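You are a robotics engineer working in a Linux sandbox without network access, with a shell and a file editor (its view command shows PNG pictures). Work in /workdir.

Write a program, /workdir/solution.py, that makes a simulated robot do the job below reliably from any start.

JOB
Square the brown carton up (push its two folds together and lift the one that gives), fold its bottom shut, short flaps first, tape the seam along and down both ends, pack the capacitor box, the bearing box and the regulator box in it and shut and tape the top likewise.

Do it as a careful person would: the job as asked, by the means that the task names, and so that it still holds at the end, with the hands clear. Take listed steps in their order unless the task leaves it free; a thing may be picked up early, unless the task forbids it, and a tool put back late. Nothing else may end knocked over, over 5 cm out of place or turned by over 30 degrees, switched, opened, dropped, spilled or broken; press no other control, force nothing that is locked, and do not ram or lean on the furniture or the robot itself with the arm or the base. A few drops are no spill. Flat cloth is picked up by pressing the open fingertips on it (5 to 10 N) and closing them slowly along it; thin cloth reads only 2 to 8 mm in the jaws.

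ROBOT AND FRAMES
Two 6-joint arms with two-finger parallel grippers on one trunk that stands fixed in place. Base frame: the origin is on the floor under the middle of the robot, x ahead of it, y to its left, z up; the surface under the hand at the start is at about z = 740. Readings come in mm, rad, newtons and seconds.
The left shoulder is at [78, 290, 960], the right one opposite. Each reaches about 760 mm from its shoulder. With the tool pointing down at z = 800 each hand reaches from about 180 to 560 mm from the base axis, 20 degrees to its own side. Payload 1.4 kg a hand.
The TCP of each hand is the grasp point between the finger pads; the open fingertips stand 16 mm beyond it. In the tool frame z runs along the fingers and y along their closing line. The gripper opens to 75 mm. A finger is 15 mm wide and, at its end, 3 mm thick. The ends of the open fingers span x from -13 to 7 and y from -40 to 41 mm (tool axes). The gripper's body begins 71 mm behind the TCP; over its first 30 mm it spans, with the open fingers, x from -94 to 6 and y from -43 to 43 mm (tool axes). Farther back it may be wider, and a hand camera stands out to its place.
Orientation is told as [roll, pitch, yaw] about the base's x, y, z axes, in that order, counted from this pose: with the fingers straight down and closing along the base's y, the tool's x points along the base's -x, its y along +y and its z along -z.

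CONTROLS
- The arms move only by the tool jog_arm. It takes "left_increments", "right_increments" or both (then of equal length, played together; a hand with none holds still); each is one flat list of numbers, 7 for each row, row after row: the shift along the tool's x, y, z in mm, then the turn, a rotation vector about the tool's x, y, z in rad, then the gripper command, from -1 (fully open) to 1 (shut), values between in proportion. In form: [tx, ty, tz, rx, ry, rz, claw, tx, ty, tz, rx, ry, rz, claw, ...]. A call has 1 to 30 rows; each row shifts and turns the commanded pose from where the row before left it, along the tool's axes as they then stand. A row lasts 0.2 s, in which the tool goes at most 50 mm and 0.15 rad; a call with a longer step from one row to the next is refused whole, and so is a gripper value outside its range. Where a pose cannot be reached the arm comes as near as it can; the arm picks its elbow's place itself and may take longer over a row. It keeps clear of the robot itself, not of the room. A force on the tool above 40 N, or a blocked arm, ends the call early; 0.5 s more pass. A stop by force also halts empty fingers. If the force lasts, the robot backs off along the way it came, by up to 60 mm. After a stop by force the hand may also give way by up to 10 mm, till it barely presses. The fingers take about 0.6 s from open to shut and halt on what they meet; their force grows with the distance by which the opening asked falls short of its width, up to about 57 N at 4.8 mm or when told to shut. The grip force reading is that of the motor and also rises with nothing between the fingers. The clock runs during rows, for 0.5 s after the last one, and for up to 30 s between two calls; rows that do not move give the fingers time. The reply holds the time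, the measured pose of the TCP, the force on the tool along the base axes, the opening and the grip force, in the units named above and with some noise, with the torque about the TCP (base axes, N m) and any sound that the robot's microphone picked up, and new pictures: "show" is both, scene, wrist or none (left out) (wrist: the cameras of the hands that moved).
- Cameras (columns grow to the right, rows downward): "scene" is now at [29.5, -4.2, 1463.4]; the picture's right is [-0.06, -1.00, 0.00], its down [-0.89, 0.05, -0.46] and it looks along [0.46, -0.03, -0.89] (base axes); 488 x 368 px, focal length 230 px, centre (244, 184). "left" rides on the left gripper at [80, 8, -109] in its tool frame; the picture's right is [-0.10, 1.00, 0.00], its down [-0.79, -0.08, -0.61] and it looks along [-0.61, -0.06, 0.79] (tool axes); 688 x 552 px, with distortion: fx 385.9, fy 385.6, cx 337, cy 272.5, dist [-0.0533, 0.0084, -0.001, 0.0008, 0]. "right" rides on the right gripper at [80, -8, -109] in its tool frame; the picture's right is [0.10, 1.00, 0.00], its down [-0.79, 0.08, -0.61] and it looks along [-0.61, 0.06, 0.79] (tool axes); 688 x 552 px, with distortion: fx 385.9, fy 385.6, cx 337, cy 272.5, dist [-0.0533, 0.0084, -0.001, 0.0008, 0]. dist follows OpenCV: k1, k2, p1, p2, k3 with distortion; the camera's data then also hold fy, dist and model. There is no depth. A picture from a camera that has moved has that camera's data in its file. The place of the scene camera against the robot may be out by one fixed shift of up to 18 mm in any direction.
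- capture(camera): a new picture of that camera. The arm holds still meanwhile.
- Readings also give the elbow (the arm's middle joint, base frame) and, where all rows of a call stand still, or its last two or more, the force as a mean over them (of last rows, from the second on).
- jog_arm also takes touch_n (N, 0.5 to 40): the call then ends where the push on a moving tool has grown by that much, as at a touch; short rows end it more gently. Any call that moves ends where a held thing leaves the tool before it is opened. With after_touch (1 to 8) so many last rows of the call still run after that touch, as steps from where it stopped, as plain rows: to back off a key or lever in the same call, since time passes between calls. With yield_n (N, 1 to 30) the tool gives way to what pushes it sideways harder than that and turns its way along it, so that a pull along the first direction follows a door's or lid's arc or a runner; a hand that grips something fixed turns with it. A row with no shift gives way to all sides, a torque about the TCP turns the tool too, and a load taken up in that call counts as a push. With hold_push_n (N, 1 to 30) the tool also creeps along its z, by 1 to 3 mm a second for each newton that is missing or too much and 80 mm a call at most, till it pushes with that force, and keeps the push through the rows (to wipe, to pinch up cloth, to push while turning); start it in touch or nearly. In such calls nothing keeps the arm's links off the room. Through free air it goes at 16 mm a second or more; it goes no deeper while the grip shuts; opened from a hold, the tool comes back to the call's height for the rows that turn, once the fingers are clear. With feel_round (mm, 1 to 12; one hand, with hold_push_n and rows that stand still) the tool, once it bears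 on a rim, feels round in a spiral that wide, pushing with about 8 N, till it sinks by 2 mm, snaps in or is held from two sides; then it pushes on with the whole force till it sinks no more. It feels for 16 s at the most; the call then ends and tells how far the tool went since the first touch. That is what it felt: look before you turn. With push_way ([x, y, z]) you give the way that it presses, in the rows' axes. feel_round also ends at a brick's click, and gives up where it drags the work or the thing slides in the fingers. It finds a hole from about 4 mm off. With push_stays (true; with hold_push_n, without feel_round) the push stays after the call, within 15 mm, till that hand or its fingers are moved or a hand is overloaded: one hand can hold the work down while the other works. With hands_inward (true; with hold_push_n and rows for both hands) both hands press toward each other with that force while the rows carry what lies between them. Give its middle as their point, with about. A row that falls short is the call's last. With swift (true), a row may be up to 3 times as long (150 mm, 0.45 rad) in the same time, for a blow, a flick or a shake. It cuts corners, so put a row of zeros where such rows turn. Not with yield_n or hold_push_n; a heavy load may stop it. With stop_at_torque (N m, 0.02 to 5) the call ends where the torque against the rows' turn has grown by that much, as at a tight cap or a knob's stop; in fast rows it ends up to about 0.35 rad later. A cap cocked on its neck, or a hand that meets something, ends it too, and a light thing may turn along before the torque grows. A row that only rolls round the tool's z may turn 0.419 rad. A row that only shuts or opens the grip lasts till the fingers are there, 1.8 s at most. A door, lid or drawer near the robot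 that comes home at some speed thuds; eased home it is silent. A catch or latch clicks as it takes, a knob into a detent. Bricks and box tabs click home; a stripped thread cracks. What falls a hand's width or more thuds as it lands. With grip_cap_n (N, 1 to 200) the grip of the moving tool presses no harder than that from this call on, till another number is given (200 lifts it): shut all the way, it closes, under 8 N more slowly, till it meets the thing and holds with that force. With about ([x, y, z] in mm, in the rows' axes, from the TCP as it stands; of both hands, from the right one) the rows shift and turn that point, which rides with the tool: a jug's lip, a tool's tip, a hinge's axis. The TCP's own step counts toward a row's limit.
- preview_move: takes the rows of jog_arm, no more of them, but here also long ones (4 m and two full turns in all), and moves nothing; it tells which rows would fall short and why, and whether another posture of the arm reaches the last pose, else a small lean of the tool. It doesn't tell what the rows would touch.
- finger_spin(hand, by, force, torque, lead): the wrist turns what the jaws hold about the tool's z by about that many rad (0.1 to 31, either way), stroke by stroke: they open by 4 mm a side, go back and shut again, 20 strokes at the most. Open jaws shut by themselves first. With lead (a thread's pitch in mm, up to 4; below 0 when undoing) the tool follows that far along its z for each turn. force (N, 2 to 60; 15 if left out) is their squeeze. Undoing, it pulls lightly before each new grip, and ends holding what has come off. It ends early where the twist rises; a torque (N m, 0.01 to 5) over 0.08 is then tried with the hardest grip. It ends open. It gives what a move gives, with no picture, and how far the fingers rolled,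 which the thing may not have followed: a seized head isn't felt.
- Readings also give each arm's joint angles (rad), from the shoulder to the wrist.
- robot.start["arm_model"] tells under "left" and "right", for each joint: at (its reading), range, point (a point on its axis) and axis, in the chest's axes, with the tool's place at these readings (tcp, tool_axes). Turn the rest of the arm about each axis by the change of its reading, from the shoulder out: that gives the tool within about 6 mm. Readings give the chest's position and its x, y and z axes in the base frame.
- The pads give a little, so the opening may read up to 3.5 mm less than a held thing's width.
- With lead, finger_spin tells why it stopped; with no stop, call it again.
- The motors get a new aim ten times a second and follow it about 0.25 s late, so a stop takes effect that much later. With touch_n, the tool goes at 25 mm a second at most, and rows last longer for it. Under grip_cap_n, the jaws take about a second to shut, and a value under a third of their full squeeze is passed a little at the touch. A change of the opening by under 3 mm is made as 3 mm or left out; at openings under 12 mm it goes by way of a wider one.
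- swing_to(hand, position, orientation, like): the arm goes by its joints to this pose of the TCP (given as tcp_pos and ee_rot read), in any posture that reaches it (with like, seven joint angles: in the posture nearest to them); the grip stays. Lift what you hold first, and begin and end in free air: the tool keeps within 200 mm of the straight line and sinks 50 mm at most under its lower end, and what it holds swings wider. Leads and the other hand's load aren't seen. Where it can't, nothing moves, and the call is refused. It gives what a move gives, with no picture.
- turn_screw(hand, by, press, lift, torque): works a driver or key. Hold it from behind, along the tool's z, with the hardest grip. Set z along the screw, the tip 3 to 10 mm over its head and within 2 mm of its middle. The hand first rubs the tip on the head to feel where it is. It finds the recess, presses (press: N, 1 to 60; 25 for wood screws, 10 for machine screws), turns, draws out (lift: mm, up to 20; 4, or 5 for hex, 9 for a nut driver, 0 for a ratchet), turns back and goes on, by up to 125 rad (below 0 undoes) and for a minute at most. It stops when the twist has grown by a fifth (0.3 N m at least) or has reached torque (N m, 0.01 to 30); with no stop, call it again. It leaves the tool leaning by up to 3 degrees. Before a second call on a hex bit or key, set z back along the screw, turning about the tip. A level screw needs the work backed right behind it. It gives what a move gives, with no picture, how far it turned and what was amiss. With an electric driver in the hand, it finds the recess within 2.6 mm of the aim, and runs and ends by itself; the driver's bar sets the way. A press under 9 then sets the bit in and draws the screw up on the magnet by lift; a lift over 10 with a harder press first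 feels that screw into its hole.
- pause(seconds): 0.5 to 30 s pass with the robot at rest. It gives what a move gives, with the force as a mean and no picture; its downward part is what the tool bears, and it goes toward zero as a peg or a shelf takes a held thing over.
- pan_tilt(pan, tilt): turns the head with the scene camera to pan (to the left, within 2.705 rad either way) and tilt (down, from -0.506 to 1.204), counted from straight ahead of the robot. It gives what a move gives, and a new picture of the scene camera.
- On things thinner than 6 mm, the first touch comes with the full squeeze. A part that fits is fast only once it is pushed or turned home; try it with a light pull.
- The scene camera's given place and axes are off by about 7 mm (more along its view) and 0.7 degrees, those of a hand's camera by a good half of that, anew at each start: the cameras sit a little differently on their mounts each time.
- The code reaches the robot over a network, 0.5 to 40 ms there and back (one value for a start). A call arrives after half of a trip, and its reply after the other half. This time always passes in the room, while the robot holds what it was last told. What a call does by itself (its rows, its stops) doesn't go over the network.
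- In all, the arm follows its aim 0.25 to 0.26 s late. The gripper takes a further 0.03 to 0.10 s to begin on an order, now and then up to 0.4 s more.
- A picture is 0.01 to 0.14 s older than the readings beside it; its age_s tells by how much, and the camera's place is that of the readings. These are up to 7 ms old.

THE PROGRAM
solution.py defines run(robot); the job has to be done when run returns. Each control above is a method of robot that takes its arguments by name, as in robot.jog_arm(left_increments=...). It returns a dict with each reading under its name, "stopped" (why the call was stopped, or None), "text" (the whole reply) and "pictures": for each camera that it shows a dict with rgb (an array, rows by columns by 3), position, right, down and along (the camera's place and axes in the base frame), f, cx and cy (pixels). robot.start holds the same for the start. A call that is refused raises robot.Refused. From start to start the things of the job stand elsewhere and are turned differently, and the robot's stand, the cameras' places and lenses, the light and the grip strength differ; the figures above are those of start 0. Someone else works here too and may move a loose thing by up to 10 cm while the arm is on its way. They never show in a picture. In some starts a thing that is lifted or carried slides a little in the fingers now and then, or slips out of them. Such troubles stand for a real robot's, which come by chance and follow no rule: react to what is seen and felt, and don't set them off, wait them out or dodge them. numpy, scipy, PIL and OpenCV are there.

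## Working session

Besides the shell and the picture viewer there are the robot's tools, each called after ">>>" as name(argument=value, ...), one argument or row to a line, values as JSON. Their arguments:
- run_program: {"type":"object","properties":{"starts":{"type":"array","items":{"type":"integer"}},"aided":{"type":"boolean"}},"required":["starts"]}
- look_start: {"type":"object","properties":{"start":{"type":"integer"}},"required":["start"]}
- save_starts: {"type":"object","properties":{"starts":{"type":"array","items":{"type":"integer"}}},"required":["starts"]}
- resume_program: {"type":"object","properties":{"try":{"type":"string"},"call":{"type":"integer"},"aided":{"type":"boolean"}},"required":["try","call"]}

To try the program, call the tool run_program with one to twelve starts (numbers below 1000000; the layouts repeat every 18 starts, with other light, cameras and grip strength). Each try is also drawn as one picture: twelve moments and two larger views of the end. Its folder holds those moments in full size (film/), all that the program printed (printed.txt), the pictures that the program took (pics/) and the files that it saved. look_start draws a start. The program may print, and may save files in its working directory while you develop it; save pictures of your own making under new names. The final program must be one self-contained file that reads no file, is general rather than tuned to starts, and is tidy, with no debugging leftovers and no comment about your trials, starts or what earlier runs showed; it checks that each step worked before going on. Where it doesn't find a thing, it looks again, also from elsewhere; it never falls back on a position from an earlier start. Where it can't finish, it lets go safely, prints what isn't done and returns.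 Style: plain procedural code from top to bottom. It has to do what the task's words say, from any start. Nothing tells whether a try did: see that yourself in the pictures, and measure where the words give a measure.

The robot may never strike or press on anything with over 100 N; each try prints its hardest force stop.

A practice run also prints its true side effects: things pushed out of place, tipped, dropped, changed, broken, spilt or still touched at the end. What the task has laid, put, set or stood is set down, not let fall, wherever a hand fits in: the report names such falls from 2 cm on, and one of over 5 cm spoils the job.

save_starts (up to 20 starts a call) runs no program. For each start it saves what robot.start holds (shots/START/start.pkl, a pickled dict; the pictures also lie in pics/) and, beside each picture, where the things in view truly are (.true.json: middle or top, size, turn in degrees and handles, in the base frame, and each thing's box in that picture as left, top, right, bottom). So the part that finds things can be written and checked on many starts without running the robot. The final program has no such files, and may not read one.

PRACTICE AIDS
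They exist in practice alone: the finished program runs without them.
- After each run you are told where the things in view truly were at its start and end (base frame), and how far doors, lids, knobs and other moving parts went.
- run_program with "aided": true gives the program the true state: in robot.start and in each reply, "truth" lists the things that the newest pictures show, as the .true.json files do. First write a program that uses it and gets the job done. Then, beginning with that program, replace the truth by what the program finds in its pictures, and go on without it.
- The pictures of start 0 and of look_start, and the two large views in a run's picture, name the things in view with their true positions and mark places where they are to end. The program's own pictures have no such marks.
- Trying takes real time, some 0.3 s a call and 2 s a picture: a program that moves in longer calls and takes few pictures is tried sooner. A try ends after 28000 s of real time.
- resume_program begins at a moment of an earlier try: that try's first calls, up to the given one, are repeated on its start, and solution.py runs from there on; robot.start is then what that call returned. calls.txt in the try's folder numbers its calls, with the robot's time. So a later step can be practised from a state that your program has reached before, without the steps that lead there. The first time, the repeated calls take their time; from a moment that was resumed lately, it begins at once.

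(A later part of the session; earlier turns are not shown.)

>>> run_program(
  starts=[96,97,102,103,104,105,106,107,108,109,110,111],
  aided=true,
)

```text
start 96: the program ran to its end; ended at 844 s after 586 calls; force stops 0; side effects: none; picture: runs/114_start96/film.png
truly, at the start (base frame, mm): brown carton middle [375.0, -150.0, 742.0], turned -81.0 degrees; capacitor box middle [348.0, 160.0, 758.0], turned -73.0 degrees; brown carton inside top [331.0, -157.0, 818.0], turned -81.0 degrees; bearing box middle [414.0, 45.0, 754.0], turned 22.0 degrees; regulator box middle [502.0, 148.0, 762.0], turned 177.0 degrees; brown carton left bottom flap middle [285.0, -129.0, 748.0], turned to 0.0 degrees (shut 90.0, open 0.0); brown carton front bottom flap middle [287.0, -164.0, 742.0], turned to 0.0 degrees (shut 90.0, open 0.0); brown carton left wall middle [369.0, -115.0, 748.0], turned to 2.0 degrees (shut 90.0, open 0.0); brown carton left top flap middle [453.0, -101.0, 748.0], turned to 0.0 degrees (shut 90.0, open 0.0); brown carton back bottom flap middle [311.0, -312.0, 751.0], turned to 0.0 degrees (shut 90.0, open 0.0); brown carton front top flap middle [463.0, -135.0, 742.0], turned to 0.0 degrees (shut 90.0, open 0.0); brown carton back wall middle [399.0, -298.0, 751.0], turned to 178.0 degrees (shut 90.0, open 0.0); brown carton back top flap middle [487.0, -283.0, 751.0], turned to 0.0 degrees (shut 90.0, open 0.0); carton leaflet middle [707.0, -111.0, 873.0], turned -91.0 degrees
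truly, at the end (base frame, mm): brown carton middle [508.0, -69.0, 792.0], turned -89.0 degrees; brown carton left wall middle [429.0, 39.0, 792.0], turned to 87.4 degrees (shut 90.0, open 0.0); red tape gun middle [541.0, -601.0, 769.0], turned 16.0 degrees; brown carton left top flap middle [431.0, 1.0, 836.0], turned to 94.2 degrees (shut 90.0, open 0.0)
truly, parts that move: brown carton left bottom flap turns from 90 (shut) to 0 (open) degrees: 0 at the start, 0 to 172 on the way, 91.5 at the end; brown carton front bottom flap turns from 90 (shut) to 0 (open) degrees: 0 at the start, -10.3 to 90.3 on the way, 90.2 at the end; brown carton left wall turns from 90 (shut) to 0 (open) degrees: 2 at the start, 2 to 135 on the way, 87.4 at the end; brown carton left top flap turns from 90 (shut) to 0 (open) degrees: 0 at the start, 0 to 172 on the way, 94.2 at the end; brown carton back bottom flap turns from 90 (shut) to 0 (open) degrees: 0 at the start, -5.5 to 90.3 on the way, 90.1 at the end; brown carton front top flap turns from 90 (shut) to 0 (open) degrees: 0 at the start, -6.4 to 90.4 on the way, 90.4 at the end; brown carton back wall turns from 90 (shut) to 0 (open) degrees: 178 at the start, 45 to 178 on the way, 92.6 at the end; brown carton back top flap turns from 90 (shut) to 0 (open) degrees: 0 at the start, -6.4 to 90.3 on the way, 90.3 at the end

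start 97: the program ran to its end; ended at 94 s after 83 calls; force stops 0; side effects: none; picture: runs/114_start97/film.png
truly, at the start (base frame, mm): capacitor box middle [398.0, 137.0, 758.0], turned -139.0 degrees; brown carton inside top [296.0, -208.0, 818.0], turned -99.0 degrees; bearing box middle [274.0, 27.0, 754.0], turned -77.0 degrees; regulator box middle [506.0, 126.0, 762.0], turned 81.0 degrees; brown carton back wall middle [316.0, -363.0, 751.0], turned to 178.0 degrees (shut 90.0, open 0.0); brown carton back top flap middle [404.0, -377.0, 751.0], turned to 0.0 degrees (shut 90.0, open 0.0); brown carton back bottom flap middle [228.0, -348.0, 751.0], turned to 0.0 degrees (shut 90.0, open 0.0); brown carton front top flap middle [428.0, -229.0, 742.0], turned to 0.0 degrees (shut 90.0, open 0.0); brown carton left wall middle [346.0, -180.0, 748.0], turned to 2.0 degrees (shut 90.0, open 0.0); brown carton left top flap middle [430.0, -194.0, 748.0], turned to 0.0 degrees (shut 90.0, open 0.0); brown carton front bottom flap middle [253.0, -200.0, 742.0], turned to 0.0 degrees (shut 90.0, open 0.0); brown carton left bottom flap middle [262.0, -166.0, 748.0], turned to 0.0 degrees (shut 90.0, open 0.0); red tape gun middle [354.0, -616.0, 769.0], turned 10.0 degrees; carton leaflet middle [719.0, -250.0, 873.0], turned -90.0 degrees
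truly, at the end (base frame, mm): brown carton middle [340.0, -215.0, 742.0], turned -99.0 degrees; capacitor box middle [276.0, 283.0, 758.0], turned -179.0 degrees; brown carton inside top [296.0, -208.0, 818.0], turned -99.0 degrees; bearing box middle [208.0, -47.0, 754.0], turned -75.0 degrees; brown carton left bottom flap middle [262.0, -166.0, 748.0], turned to 0.0 degrees (shut 90.0, open 0.0); brown carton front bottom flap middle [253.0, -200.0, 742.0], turned to 0.0 degrees (shut 90.0, open 0.0); brown carton left wall middle [346.0, -180.0, 748.0], turned to 2.0 degrees (shut 90.0, open 0.0); red tape gun middle [354.0, -616.0, 769.0], turned 10.0 degrees; brown carton left top flap middle [430.0, -194.0, 748.0], turned to 0.0 degrees (shut 90.0, open 0.0); brown carton back bottom flap middle [228.0, -348.0, 751.0], turned to 0.0 degrees (shut 90.0, open 0.0); brown carton back wall middle [316.0, -363.0, 751.0], turned to 178.0 degrees (shut 90.0, open 0.0); brown carton front top flap middle [428.0, -229.0, 742.0], turned to 0.0 degrees (shut 90.0, open 0.0); brown carton back top flap middle [404.0, -377.0, 751.0], turned to 0.0 degrees (shut 90.0, open 0.0)
truly, parts that move: brown carton back wall turns from 90 (shut) to 0 (open) degrees: 178 at the start, 178 to 178 on the way, 178 at the end; brown carton back top flap turns from 90 (shut) to 0 (open) degrees: 0 at the start, 0 to 0 on the way, 0 at the end; brown carton back bottom flap turns from 90 (shut) to 0 (open) degrees: 0 at the start, 0 to 0 on the way, 0 at the end; brown carton front top flap turns from 90 (shut) to 0 (open) degrees: 0 at the start, 0 to 0 on the way, 0 at the end; brown carton left wall turns from 90 (shut) to 0 (open) degrees: 2 at the start, 2 to 2 on the way, 2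 at the end; brown carton left top flap turns from 90 (shut) to 0 (open) degrees: 0 at the start, 0 to 0 on the way, 0 at the end; brown carton front bottom flap turns from 90 (shut) to 0 (open) degrees: 0 at the start, 0 to 0 on the way, 0 at the end; brown carton left bottom flap turns from 90 (shut) to 0 (open) degrees: 0 at the start, 0 to 0 on the way, 0 at the end

start 102: the program ran to its end; ended at 918 s after 635 calls; force stops 0; side effects: none; picture: runs/114_start102/film.png
truly, at the start (base frame, mm): brown carton middle [437.0, -228.0, 742.0], turned -83.0 degrees; capacitor box middle [405.0, -35.0, 758.0], turned -55.0 degrees; brown carton inside top [393.0, -233.0, 818.0], turned -83.0 degrees; bearing box middle [550.0, -30.0, 754.0], turned -40.0 degrees; regulator box middle [605.0, 68.0, 762.0], turned -153.0 degrees; brown carton front bottom flap middle [349.0, -239.0, 742.0], turned to 0.0 degrees (shut 90.0, open 0.0); brown carton left bottom flap middle [349.0, -203.0, 748.0], turned to 0.0 degrees (shut 90.0, open 0.0); brown carton back bottom flap middle [367.0, -387.0, 751.0], turned to 0.0 degrees (shut 90.0, open 0.0); brown carton left wall middle [433.0, -193.0, 748.0], turned to 2.0 degrees (shut 90.0, open 0.0); brown carton back wall middle [455.0, -377.0, 751.0], turned to 178.0 degrees (shut 90.0, open 0.0); brown carton left top flap middle [517.0, -183.0, 748.0], turned to 0.0 degrees (shut 90.0, open 0.0); brown carton front top flap middle [525.0, -217.0, 742.0], turned to 0.0 degrees (shut 90.0, open 0.0); brown carton back top flap middle [543.0, -366.0, 751.0], turned to 0.0 degrees (shut 90.0, open 0.0)
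truly, at the end (base frame, mm): brown carton middle [514.0, -82.0, 792.0], turned -92.0 degrees; red tape gun middle [499.0, -644.0, 769.0], turned 5.0 degrees; brown carton left wall middle [441.0, 31.0, 792.0], turned to 88.6 degrees (shut 90.0, open 0.0); brown carton right wall middle [432.0, -193.0, 792.0], turned to 88.6 degrees (shut 90.0, open 0.0)
truly, parts that move: brown carton front bottom flap turns from 90 (shut) to 0 (open) degrees: 0 at the start, -12.6 to 90.3 on the way, 90.1 at the end; brown carton left bottom flap turns from 90 (shut) to 0 (open) degrees: 0 at the start, 0 to 168.6 on the way, 89.7 at the end; brown carton back bottom flap turns from 90 (shut) to 0 (open) degrees: 0 at the start, -6.1 to 90.4 on the way, 90.1 at the end; brown carton left wall turns from 90 (shut) to 0 (open) degrees: 2 at the start, 2 to 132.7 on the way, 88.6 at the end; brown carton back wall turns from 90 (shut) to 0 (open) degrees: 178 at the start, 47.3 to 178 on the way, 91.4 at the end; brown carton left top flap turns from 90 (shut) to 0 (open) degrees: 0 at the start, -1.6 to 162.3 on the way, 92.1 at the end; brown carton front top flap turns from 90 (shut) to 0 (open) degrees: 0 at the start, -5.9 to 90.4 on the way, 90.4 at the end; brown carton back top flap turns from 90 (shut) to 0 (open) degrees: 0 at the start, -7.7 to 90.5 on the way, 90.5 at the end

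start 103: the program ran to its end; ended at 884 s after 624 calls; force stops 0; side effects: none; picture: runs/114_start103/film.png
truly, at the start (base frame, mm): brown carton middle [468.0, -87.0, 742.0], turned -102.0 degrees; capacitor box middle [257.0, 167.0, 758.0], turned -68.0 degrees; brown carton inside top [425.0, -78.0, 818.0], turned -102.0 degrees; bearing box middle [605.0, 115.0, 754.0], turned -73.0 degrees; regulator box middle [409.0, 190.0, 762.0], turned 120.0 degrees; brown carton front bottom flap middle [381.0, -69.0, 742.0], turned to 0.0 degrees (shut 90.0, open 0.0); brown carton back bottom flap middle [350.0, -215.0, 751.0], turned to 0.0 degrees (shut 90.0, open 0.0); brown carton left bottom flap middle [392.0, -35.0, 748.0], turned to 0.0 degrees (shut 90.0, open 0.0); brown carton left wall middle [475.0, -53.0, 748.0], turned to 2.0 degrees (shut 90.0, open 0.0); brown carton back wall middle [437.0, -234.0, 751.0], turned to 178.0 degrees (shut 90.0, open 0.0); brown carton left top flap middle [559.0, -70.0, 748.0], turned to 0.0 degrees (shut 90.0, open 0.0); brown carton front top flap middle [555.0, -106.0, 742.0], turned to 0.0 degrees (shut 90.0, open 0.0); brown carton back top flap middle [524.0, -252.0, 751.0], turned to 0.0 degrees (shut 90.0, open 0.0)
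truly, at the end (base frame, mm): brown carton middle [513.0, -61.0, 792.0], turned -86.0 degrees; red tape gun middle [420.0, -577.0, 769.0], turned 11.0 degrees; brown carton left wall middle [429.0, 42.0, 792.0], turned to 87.4 degrees (shut 90.0, open 0.0); brown carton left top flap middle [433.0, 5.0, 835.0], turned to 96.5 degrees (shut 90.0, open 0.0)
truly, parts that move: brown carton front bottom flap turns from 90 (shut) to 0 (open) degrees: 0 at the start, -7.4 to 90.5 on the way, 90.1 at the end; brown carton back bottom flap turns from 90 (shut) to 0 (open) degrees: 0 at the start, -5.3 to 90.5 on the way, 90.2 at the end; brown carton left bottom flap turns from 90 (shut) to 0 (open) degrees: 0 at the start, 0 to 172 on the way, 92 at the end; brown carton left wall turns from 90 (shut) to 0 (open) degrees: 2 at the start, 2 to 135 on the way, 87.4 at the end; brown carton back wall turns from 90 (shut) to 0 (open) degrees: 178 at the start, 45 to 178 on the way, 92.6 at the end; brown carton left top flap turns from 90 (shut) to 0 (open) degrees: 0 at the start, 0 to 172 on the way, 96.5 at the end; brown carton front top flap turns from 90 (shut) to 0 (open) degrees: 0 at the start, -5.1 to 90.5 on the way, 90.5 at the end; brown carton back top flap turns from 90 (shut) to 0 (open) degrees: 0 at the start, -3.1 to 90.5 on the way, 90.4 at the end

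start 104: the program ran to its end; ended at 532 s after 349 calls; force stops 0; side effects: none; picture: runs/114_start104/film.png
truly, at the start (base frame, mm): brown carton middle [417.0, -188.0, 742.0], turned -61.0 degrees; capacitor box middle [414.0, 105.0, 758.0], turned -90.0 degrees; brown carton inside top [378.0, -210.0, 818.0], turned -61.0 degrees; bearing box middle [513.0, 166.0, 754.0], turned 126.0 degrees; regulator box middle [618.0, -21.0, 762.0], turned -139.0 degrees; brown carton left bottom flap middle [325.0, -199.0, 748.0], turned to 0.0 degrees (shut 90.0, open 0.0); brown carton front bottom flap middle [339.0, -231.0, 742.0], turned to 0.0 degrees (shut 90.0, open 0.0); brown carton left wall middle [400.0, -158.0, 748.0], turned to 2.0 degrees (shut 90.0, open 0.0); brown carton back bottom flap middle [412.0, -362.0, 751.0], turned to 0.0 degrees (shut 90.0, open 0.0); brown carton back wall middle [489.0, -319.0, 751.0], turned to 178.0 degrees (shut 90.0, open 0.0); brown carton left top flap middle [474.0, -116.0, 748.0], turned to 0.0 degrees (shut 90.0, open 0.0); brown carton front top flap middle [495.0, -145.0, 742.0], turned to 0.0 degrees (shut 90.0, open 0.0); brown carton back top flap middle [567.0, -276.0, 751.0], turned to 0.0 degrees (shut 90.0, open 0.0)
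truly, at the end (base frame, mm): brown carton middle [352.0, -289.0, 866.0], turned -49.0 degrees; capacitor box middle [389.0, 352.0, 758.0], turned -5.0 degrees; brown carton inside top [410.0, -239.0, 911.0], turned -49.0 degrees; bearing box middle [309.0, 284.0, 754.0], turned 176.0 degrees; regulator box middle [468.0, 277.0, 762.0], turned -60.0 degrees; red tape gun middle [405.0, -486.0, 789.0], turned -50.0 degrees; brown carton front top flap middle [352.0, -288.0, 778.0], turned to 0.9 degrees (shut 90.0, open 0.0); brown carton right top flap middle [485.0, -326.0, 782.0], turned to 0.0 degrees (shut 90.0, open 0.0); brown carton right wall middle [485.0, -326.0, 866.0], turned to 87.4 degrees (shut 90.0, open 0.0); brown carton right bottom flap middle [461.0, -296.0, 908.0], turned to 97.9 degrees (shut 90.0, open 0.0); brown carton front bottom flap middle [375.0, -269.0, 940.0], turned to 53.0 degrees (shut 90.0, open 0.0); brown carton left bottom flap middle [363.0, -186.0, 910.0], turned to 95.3 degrees (shut 90.0, open 0.0); brown carton back bottom flap middle [449.0, -214.0, 940.0], turned to 53.3 degrees (shut 90.0, open 0.0); brown carton back wall middle [472.0, -194.0, 866.0], turned to 92.6 degrees (shut 90.0, open 0.0); brown carton left top flap middle [340.0, -157.0, 782.0], turned to 1.0 degrees (shut 90.0, open 0.0); brown carton left wall middle [339.0, -156.0, 866.0], turned to 87.4 degrees (shut 90.0, open 0.0)
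truly, parts that move: brown carton left bottom flap turns from 90 (shut) to 0 (open) degrees: 0 at the start, 0 to 172 on the way, 95.3 at the end; brown carton front bottom flap turns from 90 (shut) to 0 (open) degrees: 0 at the start, -8.7 to 90.4 on the way, 53 at the end; brown carton left wall turns from 90 (shut) to 0 (open) degrees: 2 at the start, 2 to 135 on the way, 87.4 at the end; brown carton back bottom flap turns from 90 (shut) to 0 (open) degrees: 0 at the start, -4.7 to 90.5 on the way, 53.3 at the end; brown carton back wall turns from 90 (shut) to 0 (open) degrees: 178 at the start, 45 to 178 on the way, 92.6 at the end; brown carton left top flap turns from 90 (shut) to 0 (open) degrees: 0 at the start, 0 to 3.7 on the way, 1 at the end; brown carton front top flap turns from 90 (shut) to 0 (open) degrees: 0 at the start, -4.2 to 8.5 on the way, 0.9 at the end; brown carton back top flap turns from 90 (shut) to 0 (open) degrees: 0 at the start, -1 to 2.5 on the way, 0.8 at the end

start 105: the program ran to its end; ended at 871 s after 598 calls; force stops 0; side effects: none; picture: runs/114_start105/film.png
truly, at the start (base frame, mm): brown carton middle [350.0, 5.0, 742.0], turned -85.0 degrees; capacitor box middle [532.0, 264.0, 758.0], turned 0.0 degrees; brown carton inside top [306.0, 2.0, 818.0], turned -85.0 degrees; bearing box middle [614.0, 100.0, 754.0], turned 90.0 degrees; regulator box middle [438.0, 223.0, 762.0], turned 109.0 degrees; brown carton front bottom flap middle [262.0, -2.0, 742.0], turned to 0.0 degrees (shut 90.0, open 0.0); brown carton left bottom flap middle [263.0, 33.0, 748.0], turned to 0.0 degrees (shut 90.0, open 0.0); brown carton back bottom flap middle [274.0, -151.0, 751.0], turned to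 0.0 degrees (shut 90.0, open 0.0); brown carton left wall middle [348.0, 40.0, 748.0], turned to 2.0 degrees (shut 90.0, open 0.0); brown carton back wall middle [362.0, -144.0, 751.0], turned to 178.0 degrees (shut 90.0, open 0.0); brown carton left top flap middle [432.0, 47.0, 748.0], turned to 0.0 degrees (shut 90.0, open 0.0); brown carton front top flap middle [439.0, 12.0, 742.0], turned to 0.0 degrees (shut 90.0, open 0.0); brown carton back top flap middle [451.0, -137.0, 751.0], turned to 0.0 degrees (shut 90.0, open 0.0)
truly, at the end (base frame, mm): brown carton middle [509.0, -64.0, 792.0], turned -86.0 degrees; red tape gun middle [528.0, -496.0, 769.0], turned 27.0 degrees; brown carton left wall middle [425.0, 39.0, 792.0], turned to 87.5 degrees (shut 90.0, open 0.0); brown carton left top flap middle [429.0, 2.0, 835.0], turned to 96.4 degrees (shut 90.0, open 0.0)
truly, parts that move: brown carton front bottom flap turns from 90 (shut) to 0 (open) degrees: 0 at the start, -8.4 to 90.4 on the way, 90.2 at the end; brown carton left bottom flap turns from 90 (shut) to 0 (open) degrees: 0 at the start, 0 to 172 on the way, 89.9 at the end; brown carton back bottom flap turns from 90 (shut) to 0 (open) degrees: 0 at the start, -5.8 to 90.4 on the way, 90.1 at the end; brown carton left wall turns from 90 (shut) to 0 (open) degrees: 2 at the start, 2 to 135 on the way, 87.5 at the end; brown carton back wall turns from 90 (shut) to 0 (open) degrees: 178 at the start, 45 to 178 on the way, 92.5 at the end; brown carton left top flap turns from 90 (shut) to 0 (open) degrees: 0 at the start, 0 to 172 on the way, 96.4 at the end; brown carton front top flap turns from 90 (shut) to 0 (open) degrees: 0 at the start, -5.4 to 90.4 on the way, 90.4 at the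 end; brown carton back top flap turns from 90 (shut) to 0 (open) degrees: 0 at the start, -4.5 to 90.4 on the way, 90.4 at the end

start 106: the program ran to its end; ended at 874 s after 598 calls; force stops 0; side effects: none; picture: runs/114_start106/film.png
truly, at the start (base frame, mm): brown carton middle [375.0, -67.0, 742.0], turned -87.0 degrees; capacitor box middle [365.0, 196.0, 758.0], turned -130.0 degrees; brown carton inside top [330.0, -69.0, 818.0], turned -87.0 degrees; bearing box middle [471.0, 190.0, 754.0], turned 100.0 degrees; regulator box middle [423.0, 92.0, 762.0], turned 172.0 degrees; brown carton back wall middle [382.0, -217.0, 751.0], turned to 178.0 degrees (shut 90.0, open 0.0); brown carton back bottom flap middle [293.0, -221.0, 751.0], turned to 0.0 degrees (shut 90.0, open 0.0); brown carton back top flap middle [471.0, -213.0, 751.0], turned to 0.0 degrees (shut 90.0, open 0.0); brown carton front bottom flap middle [286.0, -72.0, 742.0], turned to 0.0 degrees (shut 90.0, open 0.0); brown carton left wall middle [373.0, -32.0, 748.0], turned to 2.0 degrees (shut 90.0, open 0.0); brown carton left bottom flap middle [288.0, -36.0, 748.0], turned to 0.0 degrees (shut 90.0, open 0.0); brown carton front top flap middle [463.0, -63.0, 742.0], turned to 0.0 degrees (shut 90.0, open 0.0); brown carton left top flap middle [458.0, -28.0, 748.0], turned to 0.0 degrees (shut 90.0, open 0.0); red tape gun middle [374.0, -470.0, 769.0], turned 10.0 degrees; carton leaflet middle [748.0, -53.0, 873.0], turned -87.0 degrees
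truly, at the end (base frame, mm): brown carton middle [510.0, -76.0, 792.0], turned -92.0 degrees; red tape gun middle [372.0, -465.0, 769.0], turned 10.0 degrees; brown carton left wall middle [436.0, 36.0, 792.0], turned to 87.8 degrees (shut 90.0, open 0.0)
truly, parts that move: brown carton back wall turns from 90 (shut) to 0 (open) degrees: 178 at the start, 45 to 178 on the way, 92.2 at the end; brown carton back bottom flap turns from 90 (shut) to 0 (open) degrees: 0 at the start, -4.9 to 90.3 on the way, 90 at the end; brown carton back top flap turns from 90 (shut) to 0 (open) degrees: 0 at the start, -8.4 to 90.3 on the way, 90.3 at the end; brown carton front bottom flap turns from 90 (shut) to 0 (open) degrees: 0 at the start, -14.5 to 90.3 on the way, 90.1 at the end; brown carton left wall turns from 90 (shut) to 0 (open) degrees: 2 at the start, 2 to 135 on the way, 87.8 at the end; brown carton left bottom flap turns from 90 (shut) to 0 (open) degrees: 0 at the start, 0 to 167.7 on the way, 89.7 at the end; brown carton front top flap turns from 90 (shut) to 0 (open) degrees: 0 at the start, -4.4 to 90.3 on the way, 90.3 at the end; brown carton left top flap turns from 90 (shut) to 0 (open) degrees: 0 at the start, -1.9 to 166.3 on the way, 90 at the end

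start 107: the program ran to its end; ended at 848 s after 576 calls; force stops 0; side effects: none; picture: runs/114_start107/film.png
truly, at the start (base frame, mm): brown carton middle [290.0, -25.0, 742.0], turned -90.0 degrees; capacitor box middle [392.0, 158.0, 758.0], turned -68.0 degrees; brown carton inside top [245.0, -25.0, 818.0], turned -90.0 degrees; bearing box middle [414.0, 297.0, 754.0], turned 44.0 degrees; regulator box middle [501.0, 176.0, 762.0], turned 169.0 degrees; brown carton left wall middle [290.0, 10.0, 748.0], turned to 2.0 degrees (shut 90.0, open 0.0); brown carton left bottom flap middle [205.0, 10.0, 748.0], turned to 0.0 degrees (shut 90.0, open 0.0); brown carton front bottom flap middle [201.0, -25.0, 742.0], turned to 0.0 degrees (shut 90.0, open 0.0); brown carton left top flap middle [375.0, 10.0, 748.0], turned to 0.0 degrees (shut 90.0, open 0.0); brown carton front top flap middle [379.0, -25.0, 742.0], turned to 0.0 degrees (shut 90.0, open 0.0); brown carton back wall middle [290.0, -175.0, 751.0], turned to 178.0 degrees (shut 90.0, open 0.0); brown carton back bottom flap middle [201.0, -175.0, 751.0], turned to 0.0 degrees (shut 90.0, open 0.0); brown carton back top flap middle [379.0, -175.0, 751.0], turned to 0.0 degrees (shut 90.0, open 0.0); carton leaflet middle [669.0, -100.0, 873.0], turned -90.0 degrees
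truly, at the end (base frame, mm): brown carton middle [506.0, -63.0, 792.0], turned -87.0 degrees; red tape gun middle [305.0, -467.0, 769.0], turned 8.0 degrees; brown carton left wall middle [425.0, 42.0, 792.0], turned to 87.4 degrees (shut 90.0, open 0.0); brown carton left top flap middle [428.0, 5.0, 835.0], turned to 96.8 degrees (shut 90.0, open 0.0)
truly, parts that move: brown carton left wall turns from 90 (shut) to 0 (open) degrees: 2 at the start, 2 to 135 on the way, 87.4 at the end; brown carton left bottom flap turns from 90 (shut) to 0 (open) degrees: 0 at the start, 0 to 172 on the way, 93.8 at the end; brown carton front bottom flap turns from 90 (shut) to 0 (open) degrees: 0 at the start, -4.5 to 90.5 on the way, 90.3 at the end; brown carton left top flap turns from 90 (shut) to 0 (open) degrees: 0 at the start, -1.1 to 172 on the way, 96.8 at the end; brown carton front top flap turns from 90 (shut) to 0 (open) degrees: 0 at the start, -5.9 to 90.5 on the way, 90.5 at the end; brown carton back wall turns from 90 (shut) to 0 (open) degrees: 178 at the start, 45 to 178 on the way, 92.6 at the end; brown carton back bottom flap turns from 90 (shut) to 0 (open) degrees: 0 at the start, -6.3 to 90.5 on the way, 90.2 at the end; brown carton back top flap turns from 90 (shut) to 0 (open) degrees: 0 at the start, -5 to 90.5 on the way, 90.4 at the end

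start 108: the program ran to its end; ended at 865 s after 606 calls; force stops 0; side effects: none; picture: runs/114_start108/film.png
truly, at the start (base frame, mm): brown carton middle [332.0, -89.0, 742.0], turned -85.0 degrees; capacitor box middle [369.0, 84.0, 758.0], turned -72.0 degrees; brown carton inside top [288.0, -93.0, 818.0], turned -85.0 degrees; bearing box middle [536.0, 183.0, 754.0], turned 44.0 degrees; regulator box middle [416.0, 187.0, 762.0], turned 102.0 degrees; brown carton left wall middle [329.0, -54.0, 748.0], turned to 2.0 degrees (shut 90.0, open 0.0); brown carton left bottom flap middle [245.0, -62.0, 748.0], turned to 0.0 degrees (shut 90.0, open 0.0); brown carton front bottom flap middle [244.0, -97.0, 742.0], turned to 0.0 degrees (shut 90.0, open 0.0); brown carton left top flap middle [414.0, -46.0, 748.0], turned to 0.0 degrees (shut 90.0, open 0.0); brown carton front top flap middle [421.0, -81.0, 742.0], turned to 0.0 degrees (shut 90.0, open 0.0); brown carton back wall middle [346.0, -238.0, 751.0], turned to 178.0 degrees (shut 90.0, open 0.0); brown carton back bottom flap middle [257.0, -246.0, 751.0], turned to 0.0 degrees (shut 90.0, open 0.0); brown carton back top flap middle [434.0, -230.0, 751.0], turned to 0.0 degrees (shut 90.0, open 0.0); red tape gun middle [426.0, -434.0, 769.0], turned 14.0 degrees; carton leaflet middle [723.0, -225.0, 873.0], turned -96.0 degrees
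truly, at the end (base frame, mm): brown carton middle [504.0, -67.0, 792.0], turned -89.0 degrees; red tape gun middle [432.0, -432.0, 769.0], turned 11.0 degrees; brown carton left wall middle [425.0, 40.0, 792.0], turned to 87.4 degrees (shut 90.0, open 0.0); brown carton left top flap middle [427.0, 2.0, 839.0], turned to 90.1 degrees (shut 90.0, open 0.0)
truly, parts that move: brown carton left wall turns from 90 (shut) to 0 (open) degrees: 2 at the start, 2 to 135 on the way, 87.4 at the end; brown carton left bottom flap turns from 90 (shut) to 0 (open) degrees: 0 at the start, 0 to 172 on the way, 89.7 at the end; brown carton front bottom flap turns from 90 (shut) to 0 (open) degrees: 0 at the start, -5.1 to 90.3 on the way, 90 at the end; brown carton left top flap turns from 90 (shut) to 0 (open) degrees: 0 at the start, -3.5 to 170.8 on the way, 90.1 at the end; brown carton front top flap turns from 90 (shut) to 0 (open) degrees: 0 at the start, -5.8 to 90.3 on the way, 90.3 at the end; brown carton back wall turns from 90 (shut) to 0 (open) degrees: 178 at the start, 45 to 178 on the way, 92.6 at the end; brown carton back bottom flap turns from 90 (shut) to 0 (open) degrees: 0 at the start, -5.7 to 90.3 on the way, 90 at the end; brown carton back top flap turns from 90 (shut) to 0 (open) degrees: 0 at the start, -6.4 to 90.3 on the way, 90.3 at the end

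start 109: the program ran to its end; ended at 871 s after 597 calls; force stops 0; side effects: none; picture: runs/114_start109/film.png
truly, at the start (base frame, mm): brown carton middle [445.0, -152.0, 742.0], turned -88.0 degrees; capacitor box middle [353.0, 257.0, 758.0], turned 151.0 degrees; brown carton inside top [401.0, -153.0, 818.0], turned -88.0 degrees; bearing box middle [486.0, 185.0, 754.0], turned -122.0 degrees; regulator box middle [378.0, 42.0, 762.0], turned 155.0 degrees; brown carton left bottom flap middle [359.0, -119.0, 748.0], turned to 0.0 degrees (shut 90.0, open 0.0); brown carton front bottom flap middle [356.0, -155.0, 742.0], turned to 0.0 degrees (shut 90.0, open 0.0); brown carton back bottom flap middle [361.0, -304.0, 751.0], turned to 0.0 degrees (shut 90.0, open 0.0); brown carton left wall middle [444.0, -116.0, 748.0], turned to 2.0 degrees (shut 90.0, open 0.0); brown carton back wall middle [450.0, -301.0, 751.0], turned to 178.0 degrees (shut 90.0, open 0.0); brown carton left top flap middle [529.0, -114.0, 748.0], turned to 0.0 degrees (shut 90.0, open 0.0); brown carton front top flap middle [534.0, -149.0, 742.0], turned to 0.0 degrees (shut 90.0, open 0.0); brown carton back top flap middle [539.0, -298.0, 751.0], turned to 0.0 degrees (shut 90.0, open 0.0)
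truly, at the end (base frame, mm): brown carton middle [517.0, -75.0, 792.0], turned -91.0 degrees; red tape gun middle [475.0, -518.0, 769.0], turned 12.0 degrees; brown carton left wall middle [441.0, 35.0, 792.0], turned to 87.4 degrees (shut 90.0, open 0.0); brown carton right wall middle [439.0, -189.0, 792.0], turned to 87.4 degrees (shut 90.0, open 0.0)
truly, parts that move: brown carton left bottom flap turns from 90 (shut) to 0 (open) degrees: 0 at the start, 0 to 172 on the way, 89.7 at the end; brown carton front bottom flap turns from 90 (shut) to 0 (open) degrees: 0 at the start, -8.3 to 90.4 on the way, 90.1 at the end; brown carton back bottom flap turns from 90 (shut) to 0 (open) degrees: 0 at the start, -6.1 to 90.4 on the way, 90.1 at the end; brown carton left wall turns from 90 (shut) to 0 (open) degrees: 2 at the start, 2 to 135 on the way, 87.4 at the end; brown carton back wall turns from 90 (shut) to 0 (open) degrees: 178 at the start, 45 to 178 on the way, 92.6 at the end; brown carton left top flap turns from 90 (shut) to 0 (open) degrees: 0 at the start, 0 to 166.7 on the way, 90.8 at the end; brown carton front top flap turns from 90 (shut) to 0 (open) degrees: 0 at the start, -4.5 to 90.3 on the way, 90.3 at the end; brown carton back top flap turns from 90 (shut) to 0 (open) degrees: 0 at the start, -5.9 to 90.4 on the way, 90.4 at the end

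start 110: the program ran to its end; ended at 845 s after 573 calls; force stops 0; side effects: none; picture: runs/114_start110/film.png
truly, at the start (base frame, mm): brown carton middle [472.0, -201.0, 742.0], turned -88.0 degrees; capacitor box middle [511.0, -22.0, 758.0], turned 82.0 degrees; brown carton inside top [428.0, -202.0, 818.0], turned -88.0 degrees; bearing box middle [266.0, 55.0, 754.0], turned 83.0 degrees; regulator box middle [365.0, -45.0, 762.0], turned -175.0 degrees; brown carton back bottom flap middle [388.0, -353.0, 751.0], turned to 0.0 degrees (shut 90.0, open 0.0); brown carton front bottom flap middle [384.0, -203.0, 742.0], turned to 0.0 degrees (shut 90.0, open 0.0); brown carton back wall middle [476.0, -351.0, 751.0], turned to 178.0 degrees (shut 90.0, open 0.0); brown carton left bottom flap middle [386.0, -168.0, 748.0], turned to 0.0 degrees (shut 90.0, open 0.0); brown carton left wall middle [471.0, -166.0, 748.0], turned to 2.0 degrees (shut 90.0, open 0.0); brown carton back top flap middle [565.0, -348.0, 751.0], turned to 0.0 degrees (shut 90.0, open 0.0); brown carton front top flap middle [561.0, -198.0, 742.0], turned to 0.0 degrees (shut 90.0, open 0.0); brown carton left top flap middle [556.0, -163.0, 748.0], turned to 0.0 degrees (shut 90.0, open 0.0); red tape gun middle [414.0, -621.0, 769.0], turned 24.0 degrees; carton leaflet middle [745.0, -143.0, 873.0], turned -100.0 degrees
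truly, at the end (base frame, mm): brown carton middle [509.0, -77.0, 792.0], turned -91.0 degrees; red tape gun middle [405.0, -617.0, 769.0], turned 29.0 degrees; brown carton left wall middle [434.0, 33.0, 792.0], turned to 87.4 degrees (shut 90.0, open 0.0)
truly, parts that move: brown carton back bottom flap turns from 90 (shut) to 0 (open) degrees: 0 at the start, -5.2 to 90.3 on the way, 90.1 at the end; brown carton front bottom flap turns from 90 (shut) to 0 (open) degrees: 0 at the start, -8 to 90.4 on the way, 90 at the end; brown carton back wall turns from 90 (shut) to 0 (open) degrees: 178 at the start, 45 to 178 on the way, 92.6 at the end; brown carton left bottom flap turns from 90 (shut) to 0 (open) degrees: 0 at the start, 0 to 172 on the way, 91.1 at the end; brown carton left wall turns from 90 (shut) to 0 (open) degrees: 2 at the start, 2 to 135 on the way, 87.4 at the end; brown carton back top flap turns from 90 (shut) to 0 (open) degrees: 0 at the start, -9.7 to 90.3 on the way, 90.3 at the end; brown carton front top flap turns from 90 (shut) to 0 (open) degrees: 0 at the start, -3.9 to 90.3 on the way, 90.3 at the end; brown carton left top flap turns from 90 (shut) to 0 (open) degrees: 0 at the start, -2 to 169.8 on the way, 90 at the end

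start 111: the program ran to its end; ended at 949 s after 650 calls; force stops 0; side effects: none; picture: runs/114_start111/film.png
truly, at the start (base frame, mm): brown carton middle [525.0, -205.0, 742.0], turned -103.0 degrees; capacitor box middle [516.0, -5.0, 758.0], turned 11.0 degrees; brown carton inside top [482.0, -195.0, 818.0], turned -103.0 degrees; bearing box middle [303.0, -87.0, 754.0], turned 14.0 degrees; regulator box middle [454.0, 195.0, 762.0], turned -26.0 degrees; brown carton front bottom flap middle [439.0, -185.0, 742.0], turned to 0.0 degrees (shut 90.0, open 0.0); brown carton left bottom flap middle [451.0, -152.0, 748.0], turned to 0.0 degrees (shut 90.0, open 0.0); brown carton back bottom flap middle [405.0, -331.0, 751.0], turned to 0.0 degrees (shut 90.0, open 0.0); brown carton left wall middle [533.0, -171.0, 748.0], turned to 2.0 degrees (shut 90.0, open 0.0); brown carton back wall middle [491.0, -351.0, 751.0], turned to 178.0 degrees (shut 90.0, open 0.0); brown carton left top flap middle [616.0, -191.0, 748.0], turned to 0.0 degrees (shut 90.0, open 0.0); brown carton front top flap middle [612.0, -226.0, 742.0], turned to 0.0 degrees (shut 90.0, open 0.0); brown carton back top flap middle [578.0, -372.0, 751.0], turned to 0.0 degrees (shut 90.0, open 0.0)
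truly, at the end (base frame, mm): brown carton middle [511.0, -70.0, 792.0], turned -90.0 degrees; red tape gun middle [478.0, -615.0, 769.0], turned -7.0 degrees; brown carton left wall middle [433.0, 38.0, 792.0], turned to 87.4 degrees (shut 90.0, open 0.0); brown carton left top flap middle [435.0, 0.0, 839.0], turned to 90.3 degrees (shut 90.0, open 0.0)
truly, parts that move: brown carton front bottom flap turns from 90 (shut) to 0 (open) degrees: 0 at the start, -6.4 to 90.4 on the way, 90.2 at the end; brown carton left bottom flap turns from 90 (shut) to 0 (open) degrees: 0 at the start, 0 to 172 on the way, 91.7 at the end; brown carton back bottom flap turns from 90 (shut) to 0 (open) degrees: 0 at the start, -4.9 to 90.3 on the way, 90.1 at the end; brown carton left wall turns from 90 (shut) to 0 (open) degrees: 2 at the start, 2 to 135 on the way, 87.4 at the end; brown carton back wall turns from 90 (shut) to 0 (open) degrees: 178 at the start, 45 to 178 on the way, 92.6 at the end; brown carton left top flap turns from 90 (shut) to 0 (open) degrees: 0 at the start, -1.5 to 172 on the way, 90.3 at the end; brown carton front top flap turns from 90 (shut) to 0 (open) degrees: 0 at the start, -4.8 to 90.4 on the way, 90.3 at the end; brown carton back top flap turns from 90 (shut) to 0 (open) degrees: 0 at the start, -5.9 to 90.3 on the way, 90.3 at the end
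```

```bash
cd /workdir; ./s 114 | grep -v "snap, rip'\]\| tape \[\|== put\|leant\| v .* box" | cut -c1-200
```

```text
#### 114_start102
 405 !! the regulator box was moved | w=87 [353 -19 792] yaw -92 cap [5 -28 -53] -2/3
 635 == end t=918 real=1225 | w=89 [437 -81 792] yaw -92
#### 114_start103
 ## 592 ['heard: snap, rip, snap']
 624 == end t=884 real=1212 | w=87 tl=96 [436 -69 792] yaw -86
#### 114_start104
 274 !! the tape gun is not seen in the hand | w=87 bb=90 bf=90 bl=95 [407 -259 867] yaw -55
 297 !! the tape gun is not seen in the hand | w=87 bb=90 bf=90 bl=95 [406 -257 866] yaw -55
 300 !! what was held slipped out of the fingers | w=87 bb=72 bf=78 bl=95 [406 -257 866] yaw -55
 341 !! the right hand cannot reach [332 -477 912] | w=87 bb=53 bf=53 bl=95 br=98 [412 -241 866] yaw -49
 343 !! the right hand cannot reach [337 -472 880] | w=87 bb=53 bf=53 bl=95 br=98 [412 -241 866] yaw -49
 345 !! the right hand cannot reach [336 -472 880] | w=87 bb=53 bf=53 bl=95 br=98 [412 -241 866] yaw -49
 347 !! the right hand cannot reach [336 -472 880] | w=87 bb=53 bf=53 bl=95 br=98 [412 -241 866] yaw -49
 349 !! the right hand cannot reach [336 -472 880] | w=87 bb=53 bf=53 bl=95 br=98 [412 -241 866] yaw -49
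leaned_into_reach:151 < above:765 < clear_above:774 < let_go:1698 < attempt:1711 < attempt:1717 RuntimeError('the right hand cannot reach [336 -472 880]')
 349 failed | w=87 bb=53 bf=53 bl=95 br=98 [412 -241 866] yaw -49
#### 114_start105
 30 !! the bearing box is not between the fingers | w=2 [356 -70 746] yaw -85
 598 == end t=871 real=1186 | w=88 tl=96 [432 -72 792] yaw -86
#### 114_start106
 37 !! the regulator box was moved | w=2 [378 -142 746] yaw -87
 ## 566 ['heard: snap, rip, snap']
 598 == end t=874 real=1214 | w=88 [433 -76 792] yaw -92
#### 114_start107
 576 == end t=848 real=1186 | w=87 tl=97 [430 -69 792] yaw -88
#### 114_start108
 311 !! the capacitor box is not between the fingers | w=87 [353 -14 792] yaw -87
 606 == end t=865 real=1207 | w=87 tl=90 [427 -72 792] yaw -89
#### 114_start109
 597 == end t=871 real=1219 | w=87 [440 -77 792] yaw -91
#### 114_start110
 280 !! the capacitor box is not between the fingers | w=87 [356 -18 792] yaw -80
 ## 540 ['heard: snap, rip, snap']
 573 == end t=845 real=1158 | w=87 [432 -79 792] yaw -91
#### 114_start111
 45 !! what was held slipped out of the fingers | w=2 [508 -278 746] yaw -103
 350 !! what was held slipped out of the fingers | w=87 [359 -8 792] yaw -86 cap [2 -28 -52] 2/3
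 384 !! what was held slipped out of the fingers | w=87 [359 -8 792] yaw -86 cap [2 -28 -52] 2/3
 650 == end t=949 real=1236 | w=87 tl=90 [434 -74 792] yaw -90
#### 114_start96
 ## 554 ['heard: snap, rip, snap, rip, snap']
 586 == end t=844 real=1190 | w=87 tl=94 [431 -73 792] yaw -89
#### 114_start97
 41 !! the bearing box is not between the fingers | w=2 [328 -289 746] yaw -99
 55 !! the bearing box was moved | w=2 [328 -289 746] yaw -99
 69 !! the bearing box was moved | w=2 [328 -289 746] yaw -99
 83 !! the bearing box was moved | w=2 [328 -289 746] yaw -99
require:326 < take_box:800 < clear_work_place:862 < attempt:1711 RuntimeError('the bearing box was moved')
 83 failed | w=2 [328 -289 746] yaw -99
```

```bash
cd /workdir/src; ../l 114.97 | cut -c1-200; ../l 114.104 | grep -v "v carton" | sed -n '/take the tape gun for the bottom/,$p' | cut -c1-220; sed -n '/^def carton_walls/,/^def clear_above/p;/^def release_box/,/^def carton_axes/p' c_job.py
```

```text
#### 114_start97
 0 == find the things t=0 real=0 | w=2 [328 -289 746] yaw -99
 14 == clear the work place t=13 real=15 | w=2 [328 -289 746] yaw -99
 20 again [-2 1 0] | w=2 [328 -289 746] yaw -99
 21 held capacitor box [-1 1 0]
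 31 again [-2 -0 0] | w=2 [328 -289 746] yaw -99
 32 held regulator box [3 -1 1]
 v bearing box 38 f386 [20 6 -2] (50, 40, 28)
 41 share bearing box 0.38 | w=2 [328 -289 746] yaw -99
 v bearing box 41 f386 [1 -9 87] (50, 40, 28)
 41 again [-66 -67 0] | w=2 [328 -289 746] yaw -99
 41 !! the bearing box is not between the fingers | w=2 [328 -289 746] yaw -99
 53 share bearing box -0.05 | w=2 [328 -289 746] yaw -99
 v bearing box 53 unseen
 55 share bearing box -0.08 | w=2 [328 -289 746] yaw -99
 v bearing box 55 unseen
 55 !! the bearing box was moved | w=2 [328 -289 746] yaw -99
 67 share bearing box -0.04 | w=2 [328 -289 746] yaw -99
 v bearing box 67 unseen
 69 share bearing box -0.12 | w=2 [328 -289 746] yaw -99
 v bearing box 69 unseen
 69 !! the bearing box was moved | w=2 [328 -289 746] yaw -99
 81 share bearing box 0 | w=2 [328 -289 746] yaw -99
 v bearing box 81 unseen
 83 share bearing box 0 | w=2 [328 -289 746] yaw -99
 v bearing box 83 unseen
 83 !! the bearing box was moved | w=2 [328 -289 746] yaw -99
require:326 < take_box:800 < clear_work_place:862 < attempt:1711 RuntimeError('the bearing box was moved')
 83 failed | w=2 [328 -289 746] yaw -99
 197 == take the tape gun for the bottom t=276 real=346 | w=87 bl=96 [375 -31 866] yaw -93
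 200 offset tape gun right [0 -9 3] [1 -1 1] 0.82 [375 -32]
 209 offset tape gun right [3 -5 5] [-1 -2 1] 0.68 [375 -32]
 212 gun held [2 -5 4]
 214 == fold the far long flap of the bottom t=305 real=378 | w=87 bl=96 br=98 [375 -32 866] yaw -93
 221 rolled [-0.7 0.5 -1.8] | w=87 bb=83 bl=95 br=98 [423 -186 866] yaw -85
 225 == fold the near long flap of the bottom t=331 real=436 | w=87 bb=46 bl=95 br=98 [419 -191 866] yaw -86
 232 rolled [1.5 0.8 -0.9] | w=87 bb=46 bf=80 bl=95 br=98 tf=8 [432 -256 867] yaw -53
 236 == tape the bottom t=355 real=487 | w=87 bb=46 bf=43 bl=95 br=98 [438 -251 866] yaw -53
 255 offset tape gun right [3 -6 5] [-1 -2 0] 0.66 [407 -259]
 258 gun held [1 -5 4]
 263 shade 0.3372419 | w=87 bb=46 bf=43 bl=95 br=98 [407 -259 866] yaw -55
 263 offset carton left [-8 -4 9] [-5 2 2] 0.87 [407 -259]
 270 pressed [3 -0.5 2.8] | w=87 bb=90 bf=90 bl=95 br=98 [407 -259 867] yaw -55
 272 shade 0.0 | w=87 bb=90 bf=90 bl=95 [407 -259 867] yaw -55
 272 shade 0.0 | w=87 bb=90 bf=90 bl=95 [407 -259 867] yaw -55
 274 !! the tape gun is not seen in the hand | w=87 bb=90 bf=90 bl=95 [407 -259 867] yaw -55
 286 shade 0.28873542 | w=87 bb=53 bf=53 bl=95 br=98 [406 -257 866] yaw -55
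 286 offset carton left [-2 -2 4] [-7 4 1] 0.81 [406 -257]
 293 pressed [6.3 5.5 5.4] | w=87 bb=90 bf=90 bl=95 br=98 [406 -257 866] yaw -55
 295 shade 0.05399649 | w=87 bb=90 bf=90 bl=95 [406 -257 866] yaw -55
 295 shade 0.0 | w=87 bb=90 bf=90 bl=95 [406 -257 866] yaw -55
 297 !! the tape gun is not seen in the hand | w=87 bb=90 bf=90 bl=95 [406 -257 866] yaw -55
 ## 300 ['heard: thud', 'stopped in row 4 (right hand): the held thing left the tool; the commanded pose is now the measured one']
 300 !! what was held slipped out of the fingers | w=87 bb=72 bf=78 bl=95 [406 -257 866] yaw -55
 319 offset tape gun right [-4 5 4] [-5 -4 2] 0.97 [406 -258]
 328 offset tape gun right [-5 -9 0] [1 -5 2] 0.67 [412 -241]
 337 offset tape gun right [-8 5 -1] [-2 -4 1] 0.67 [412 -241]
 341 !! the right hand cannot reach [332 -477 912] | w=87 bb=53 bf=53 bl=95 br=98 [412 -241 866] yaw -49
 343 !! the right hand cannot reach [337 -472 880] | w=87 bb=53 bf=53 bl=95 br=98 [412 -241 866] yaw -49
 345 !! the right hand cannot reach [336 -472 880] | w=87 bb=53 bf=53 bl=95 br=98 [412 -241 866] yaw -49
 347 !! the right hand cannot reach [336 -472 880] | w=87 bb=53 bf=53 bl=95 br=98 [412 -241 866] yaw -49
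 349 !! the right hand cannot reach [336 -472 880] | w=87 bb=53 bf=53 bl=95 br=98 [412 -241 866] yaw -49
leaned_into_reach:151 < above:765 < clear_above:774 < let_go:1698 < attempt:1711 < attempt:1717 RuntimeError('the right hand cannot reach [336 -472 880]')
 349 failed | w=87 bb=53 bf=53 bl=95 br=98 [412 -241 866] yaw -49
def carton_walls():
    """Place, direction and size of each wall of the standing carton, as high as its flaps rise."""
    carton, (along, across) = state["carton"], carton_axes()
    height = rim_height() - TABLE + FLAP * np.cos(rad(min(carton["flaps"].values())))
    return [(carton["at"] + side * offset / 2, carton["yaw"], (*size, height)) for side in (1, -1)
            for offset, size in ((LENGTH * along, (BOARD, WIDTH)), (WIDTH * across, (LENGTH, BOARD)))
            if carton["stance"] != "lying"]


def box_grasp(name, like=None):
    """The most upright grasp that is within reach and clear of the other things: pose and span, or None."""
    place, yaw, size = state["boxes"][name]
    obstacles = [AROUND_TRUNK] + carton_walls() + [box for other, box in state["boxes"].items() if other != name]
    choices = []
    for quarter, tilt, twist in itertools.product(range(4), range(-40, 31, 10), (0, -12, 12)):
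        span = size[1 - quarter % 2]
        along = turn((yaw + quarter * np.pi / 2 + rad(twist)) * Z) @ X
        R = axes(blend(-Z, along, -tilt), along)
        pose = place + max(12, size[2] - 18) * Z - (5 + tilt / 5) * along, R
        if span < 55 and reachable("left", pose, 0.13):
            spheres = hand_spheres("left", pose, span + 25)
            room = min([clearance(spheres, *obstacle) for obstacle in obstacles] + [12])
            cost = abs(tilt) + 2 * abs(twist) + 1.5 * span - 5 * room + abs(solve_arm("left", pose)[0][5])
            choices.append((cost + (0 if like is None else 90 * np.linalg.norm(turn_between(like, R))), pose, span))
    return min(choices, key=lambda choice: choice[0])[1:] if choices else None


def above(hand, pose, height):
    return leaned_into_reach(hand, shifted(pose, height * Z))


def at_carton(place, distance):
    return state["carton"]["stance"] != "lying" and np.linalg.norm((place - state["carton"]["at"])[:2]) < distance


def clear_above(hand, pose, height):
def release_box(spare):
    grip("left", min(75, gap_of("left") + spare), grip_cap_n=200)
    name, size, _, _ = state.pop("box in hand")
    if size == BOXES[name]:
        state["maybe fallen"].discard(name)


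def stock_place():
    """A free place on the table to the left of the work."""
    def merit(place):
        room = min([np.linalg.norm(place - box[0]) for box in state["boxes"].values()] + [105])
        return room + 3 * min(inside_table(place), 45)

    return max((vec(x, y, TABLE) for x in range(280, 510, 10) for y in np.arange(STOCK_EDGE + 20, 420, 10)), key=merit)


def stock_box():
    """Sets the box in the hand down at a free place, with its length pointing ahead."""
    name, size, tip, R = state["box in hand"]
    place, now = stock_place(), solve_arm("left", state["aim"]["left"])[0]
    choices = []
    for yaw in rad(np.arange(0, 360, 15)):
        pose = place + turn(yaw * Z) @ tip - 2 * Z, turn(yaw * Z) @ R
        fits = reachable("left", pose, 0.12) and reachable("left", shifted(pose, 50 * Z), 0.12)
        choices.append((3 * abs(np.sin(yaw)) + 0.3 * abs(solve_arm("left", pose)[0] - now).max() - 10 * fits, yaw, pose))
    _, yaw, pose = min(choices, key=lambda choice: choice[0])
    if at_carton(pose_of("left")[0], 200):
        step_aside("left")
    move({"left": route("left", above("left", pose, 70)) + [shifted(pose, 25 * Z), shifted(pose, 10 * Z), pose]})
    release_box(22)
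    move({"left": [above("left", pose, 80)]})
    state["boxes"][name] = place, yaw, size


def boxes_in_the_way(leeway):
    locate_boxes()
    return [name for name, (place, _, _) in sorted(state["boxes"].items(), key=lambda item: -item[1][0][1])
            if place[1] < STOCK_EDGE - leeway or np.hypot(place[0] - 60, place[1] - 300) > 470 + leeway]


def clear_work_place(leeway=0):
    """Moves the boxes to the left of the work, where they can be taken from straight above."""
    for name in boxes_in_the_way(leeway):
        take_box(name)
        stock_box()
    step_aside("left")
    require(not boxes_in_the_way(leeway + 10), "a box is still in the way")


# ---------------------------------------------------------------- opening the carton

def carton_axes():
```

```bash
cd /workdir; ls runs/114_start97/*.png | tr '\n' ' ' | sed 's/runs\/114_start97\///g'; echo; ls runs/114_start104/c0[23]*.png | tr '\n' ' ' | sed 's/runs\/114_start104\///g'; cat dev/sheet.py | head -30
```

```text
c0002_scene.png c0003_scene.png c0005_scene.png c0007_scene.png c0009_scene.png c0010_left.png c0011_right.png c0012_scene.png c0013_scene.png c0014_scene.png c0015_scene.png c0017_left.png c0020_left.png c0027_left.png c0031_left.png c0038_left.png c0041_left.png c0051_scene.png c0053_left.png c0055_left.png c0065_scene.png c0067_left.png c0069_left.png c0079_scene.png c0081_left.png c0083_left.png film.png 
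c0200_right.png c0207_scene.png c0209_right.png c0215_scene.png c0217_scene.png c0226_scene.png c0228_scene.png c0237_scene.png c0245_scene.png c0246_scene.png c0248_scene.png c0252_scene.png c0253_scene.png c0255_right.png c0262_scene.png c0263_left.png c0271_scene.png c0272_left.png c0274_scene.png c0283_scene.png c0285_scene.png c0286_left.png c0294_scene.png c0295_left.png c0297_scene.png c0312_scene.png c0313_scene.png c0317_scene.png c0319_right.png c0326_scene.png c0328_right.png c0335_scene.png c0337_right.png import sys,glob,os,cv2,numpy as np
# usage: sheet.py RUN pattern [cols] [scale] ; scene pictures are cropped
a=sys.argv[1].split("."); run=sorted(glob.glob(f"/workdir/runs/{int(a[0]):03d}_start"+(a[1] if len(a)>1 else "*")))[-1]
pats=sys.argv[2].split(',')
fs=[]
for p in pats:
    if p.isdigit(): fs+=sorted(glob.glob(f'{run}/c{int(p):04d}_*.*g'))
    elif '-' in p and p.replace('-','').isdigit():
        a,b=map(int,p.split('-')); fs+=[f for f in sorted(glob.glob(f'{run}/c[0-9]*_*.*g')) if a<=int(os.path.basename(f)[1:5])<=b]
    else: fs+=sorted(glob.glob(f'{run}/{p}'))
cols=int(sys.argv[3]) if len(sys.argv)>3 else 3
w=int(sys.argv[4]) if len(sys.argv)>4 else 460
h=w*4//5
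rows=-(-len(fs)//cols)
W=np.zeros((rows*h,cols*w,3),np.uint8)
for i,f in enumerate(fs):
    im=cv2.imread(f)
    if im.shape[1]==488:
        if not os.environ.get('FULL'): im=im[40:280,120:420]
    elif im.shape[1]==688: im=im[::-1,::-1]
    im=cv2.resize(im,(w,h),interpolation=cv2.INTER_CUBIC if im.shape[1]<w else cv2.INTER_AREA)
    cv2.putText(im,os.path.basename(f)[:-4],(4,14),0,.5,(0,255,255),1)
    W[i//cols*h:i//cols*h+h,i%cols*w:i%cols*w+w]=im
cv2.imwrite('/workdir/pics/s.png',W)
```

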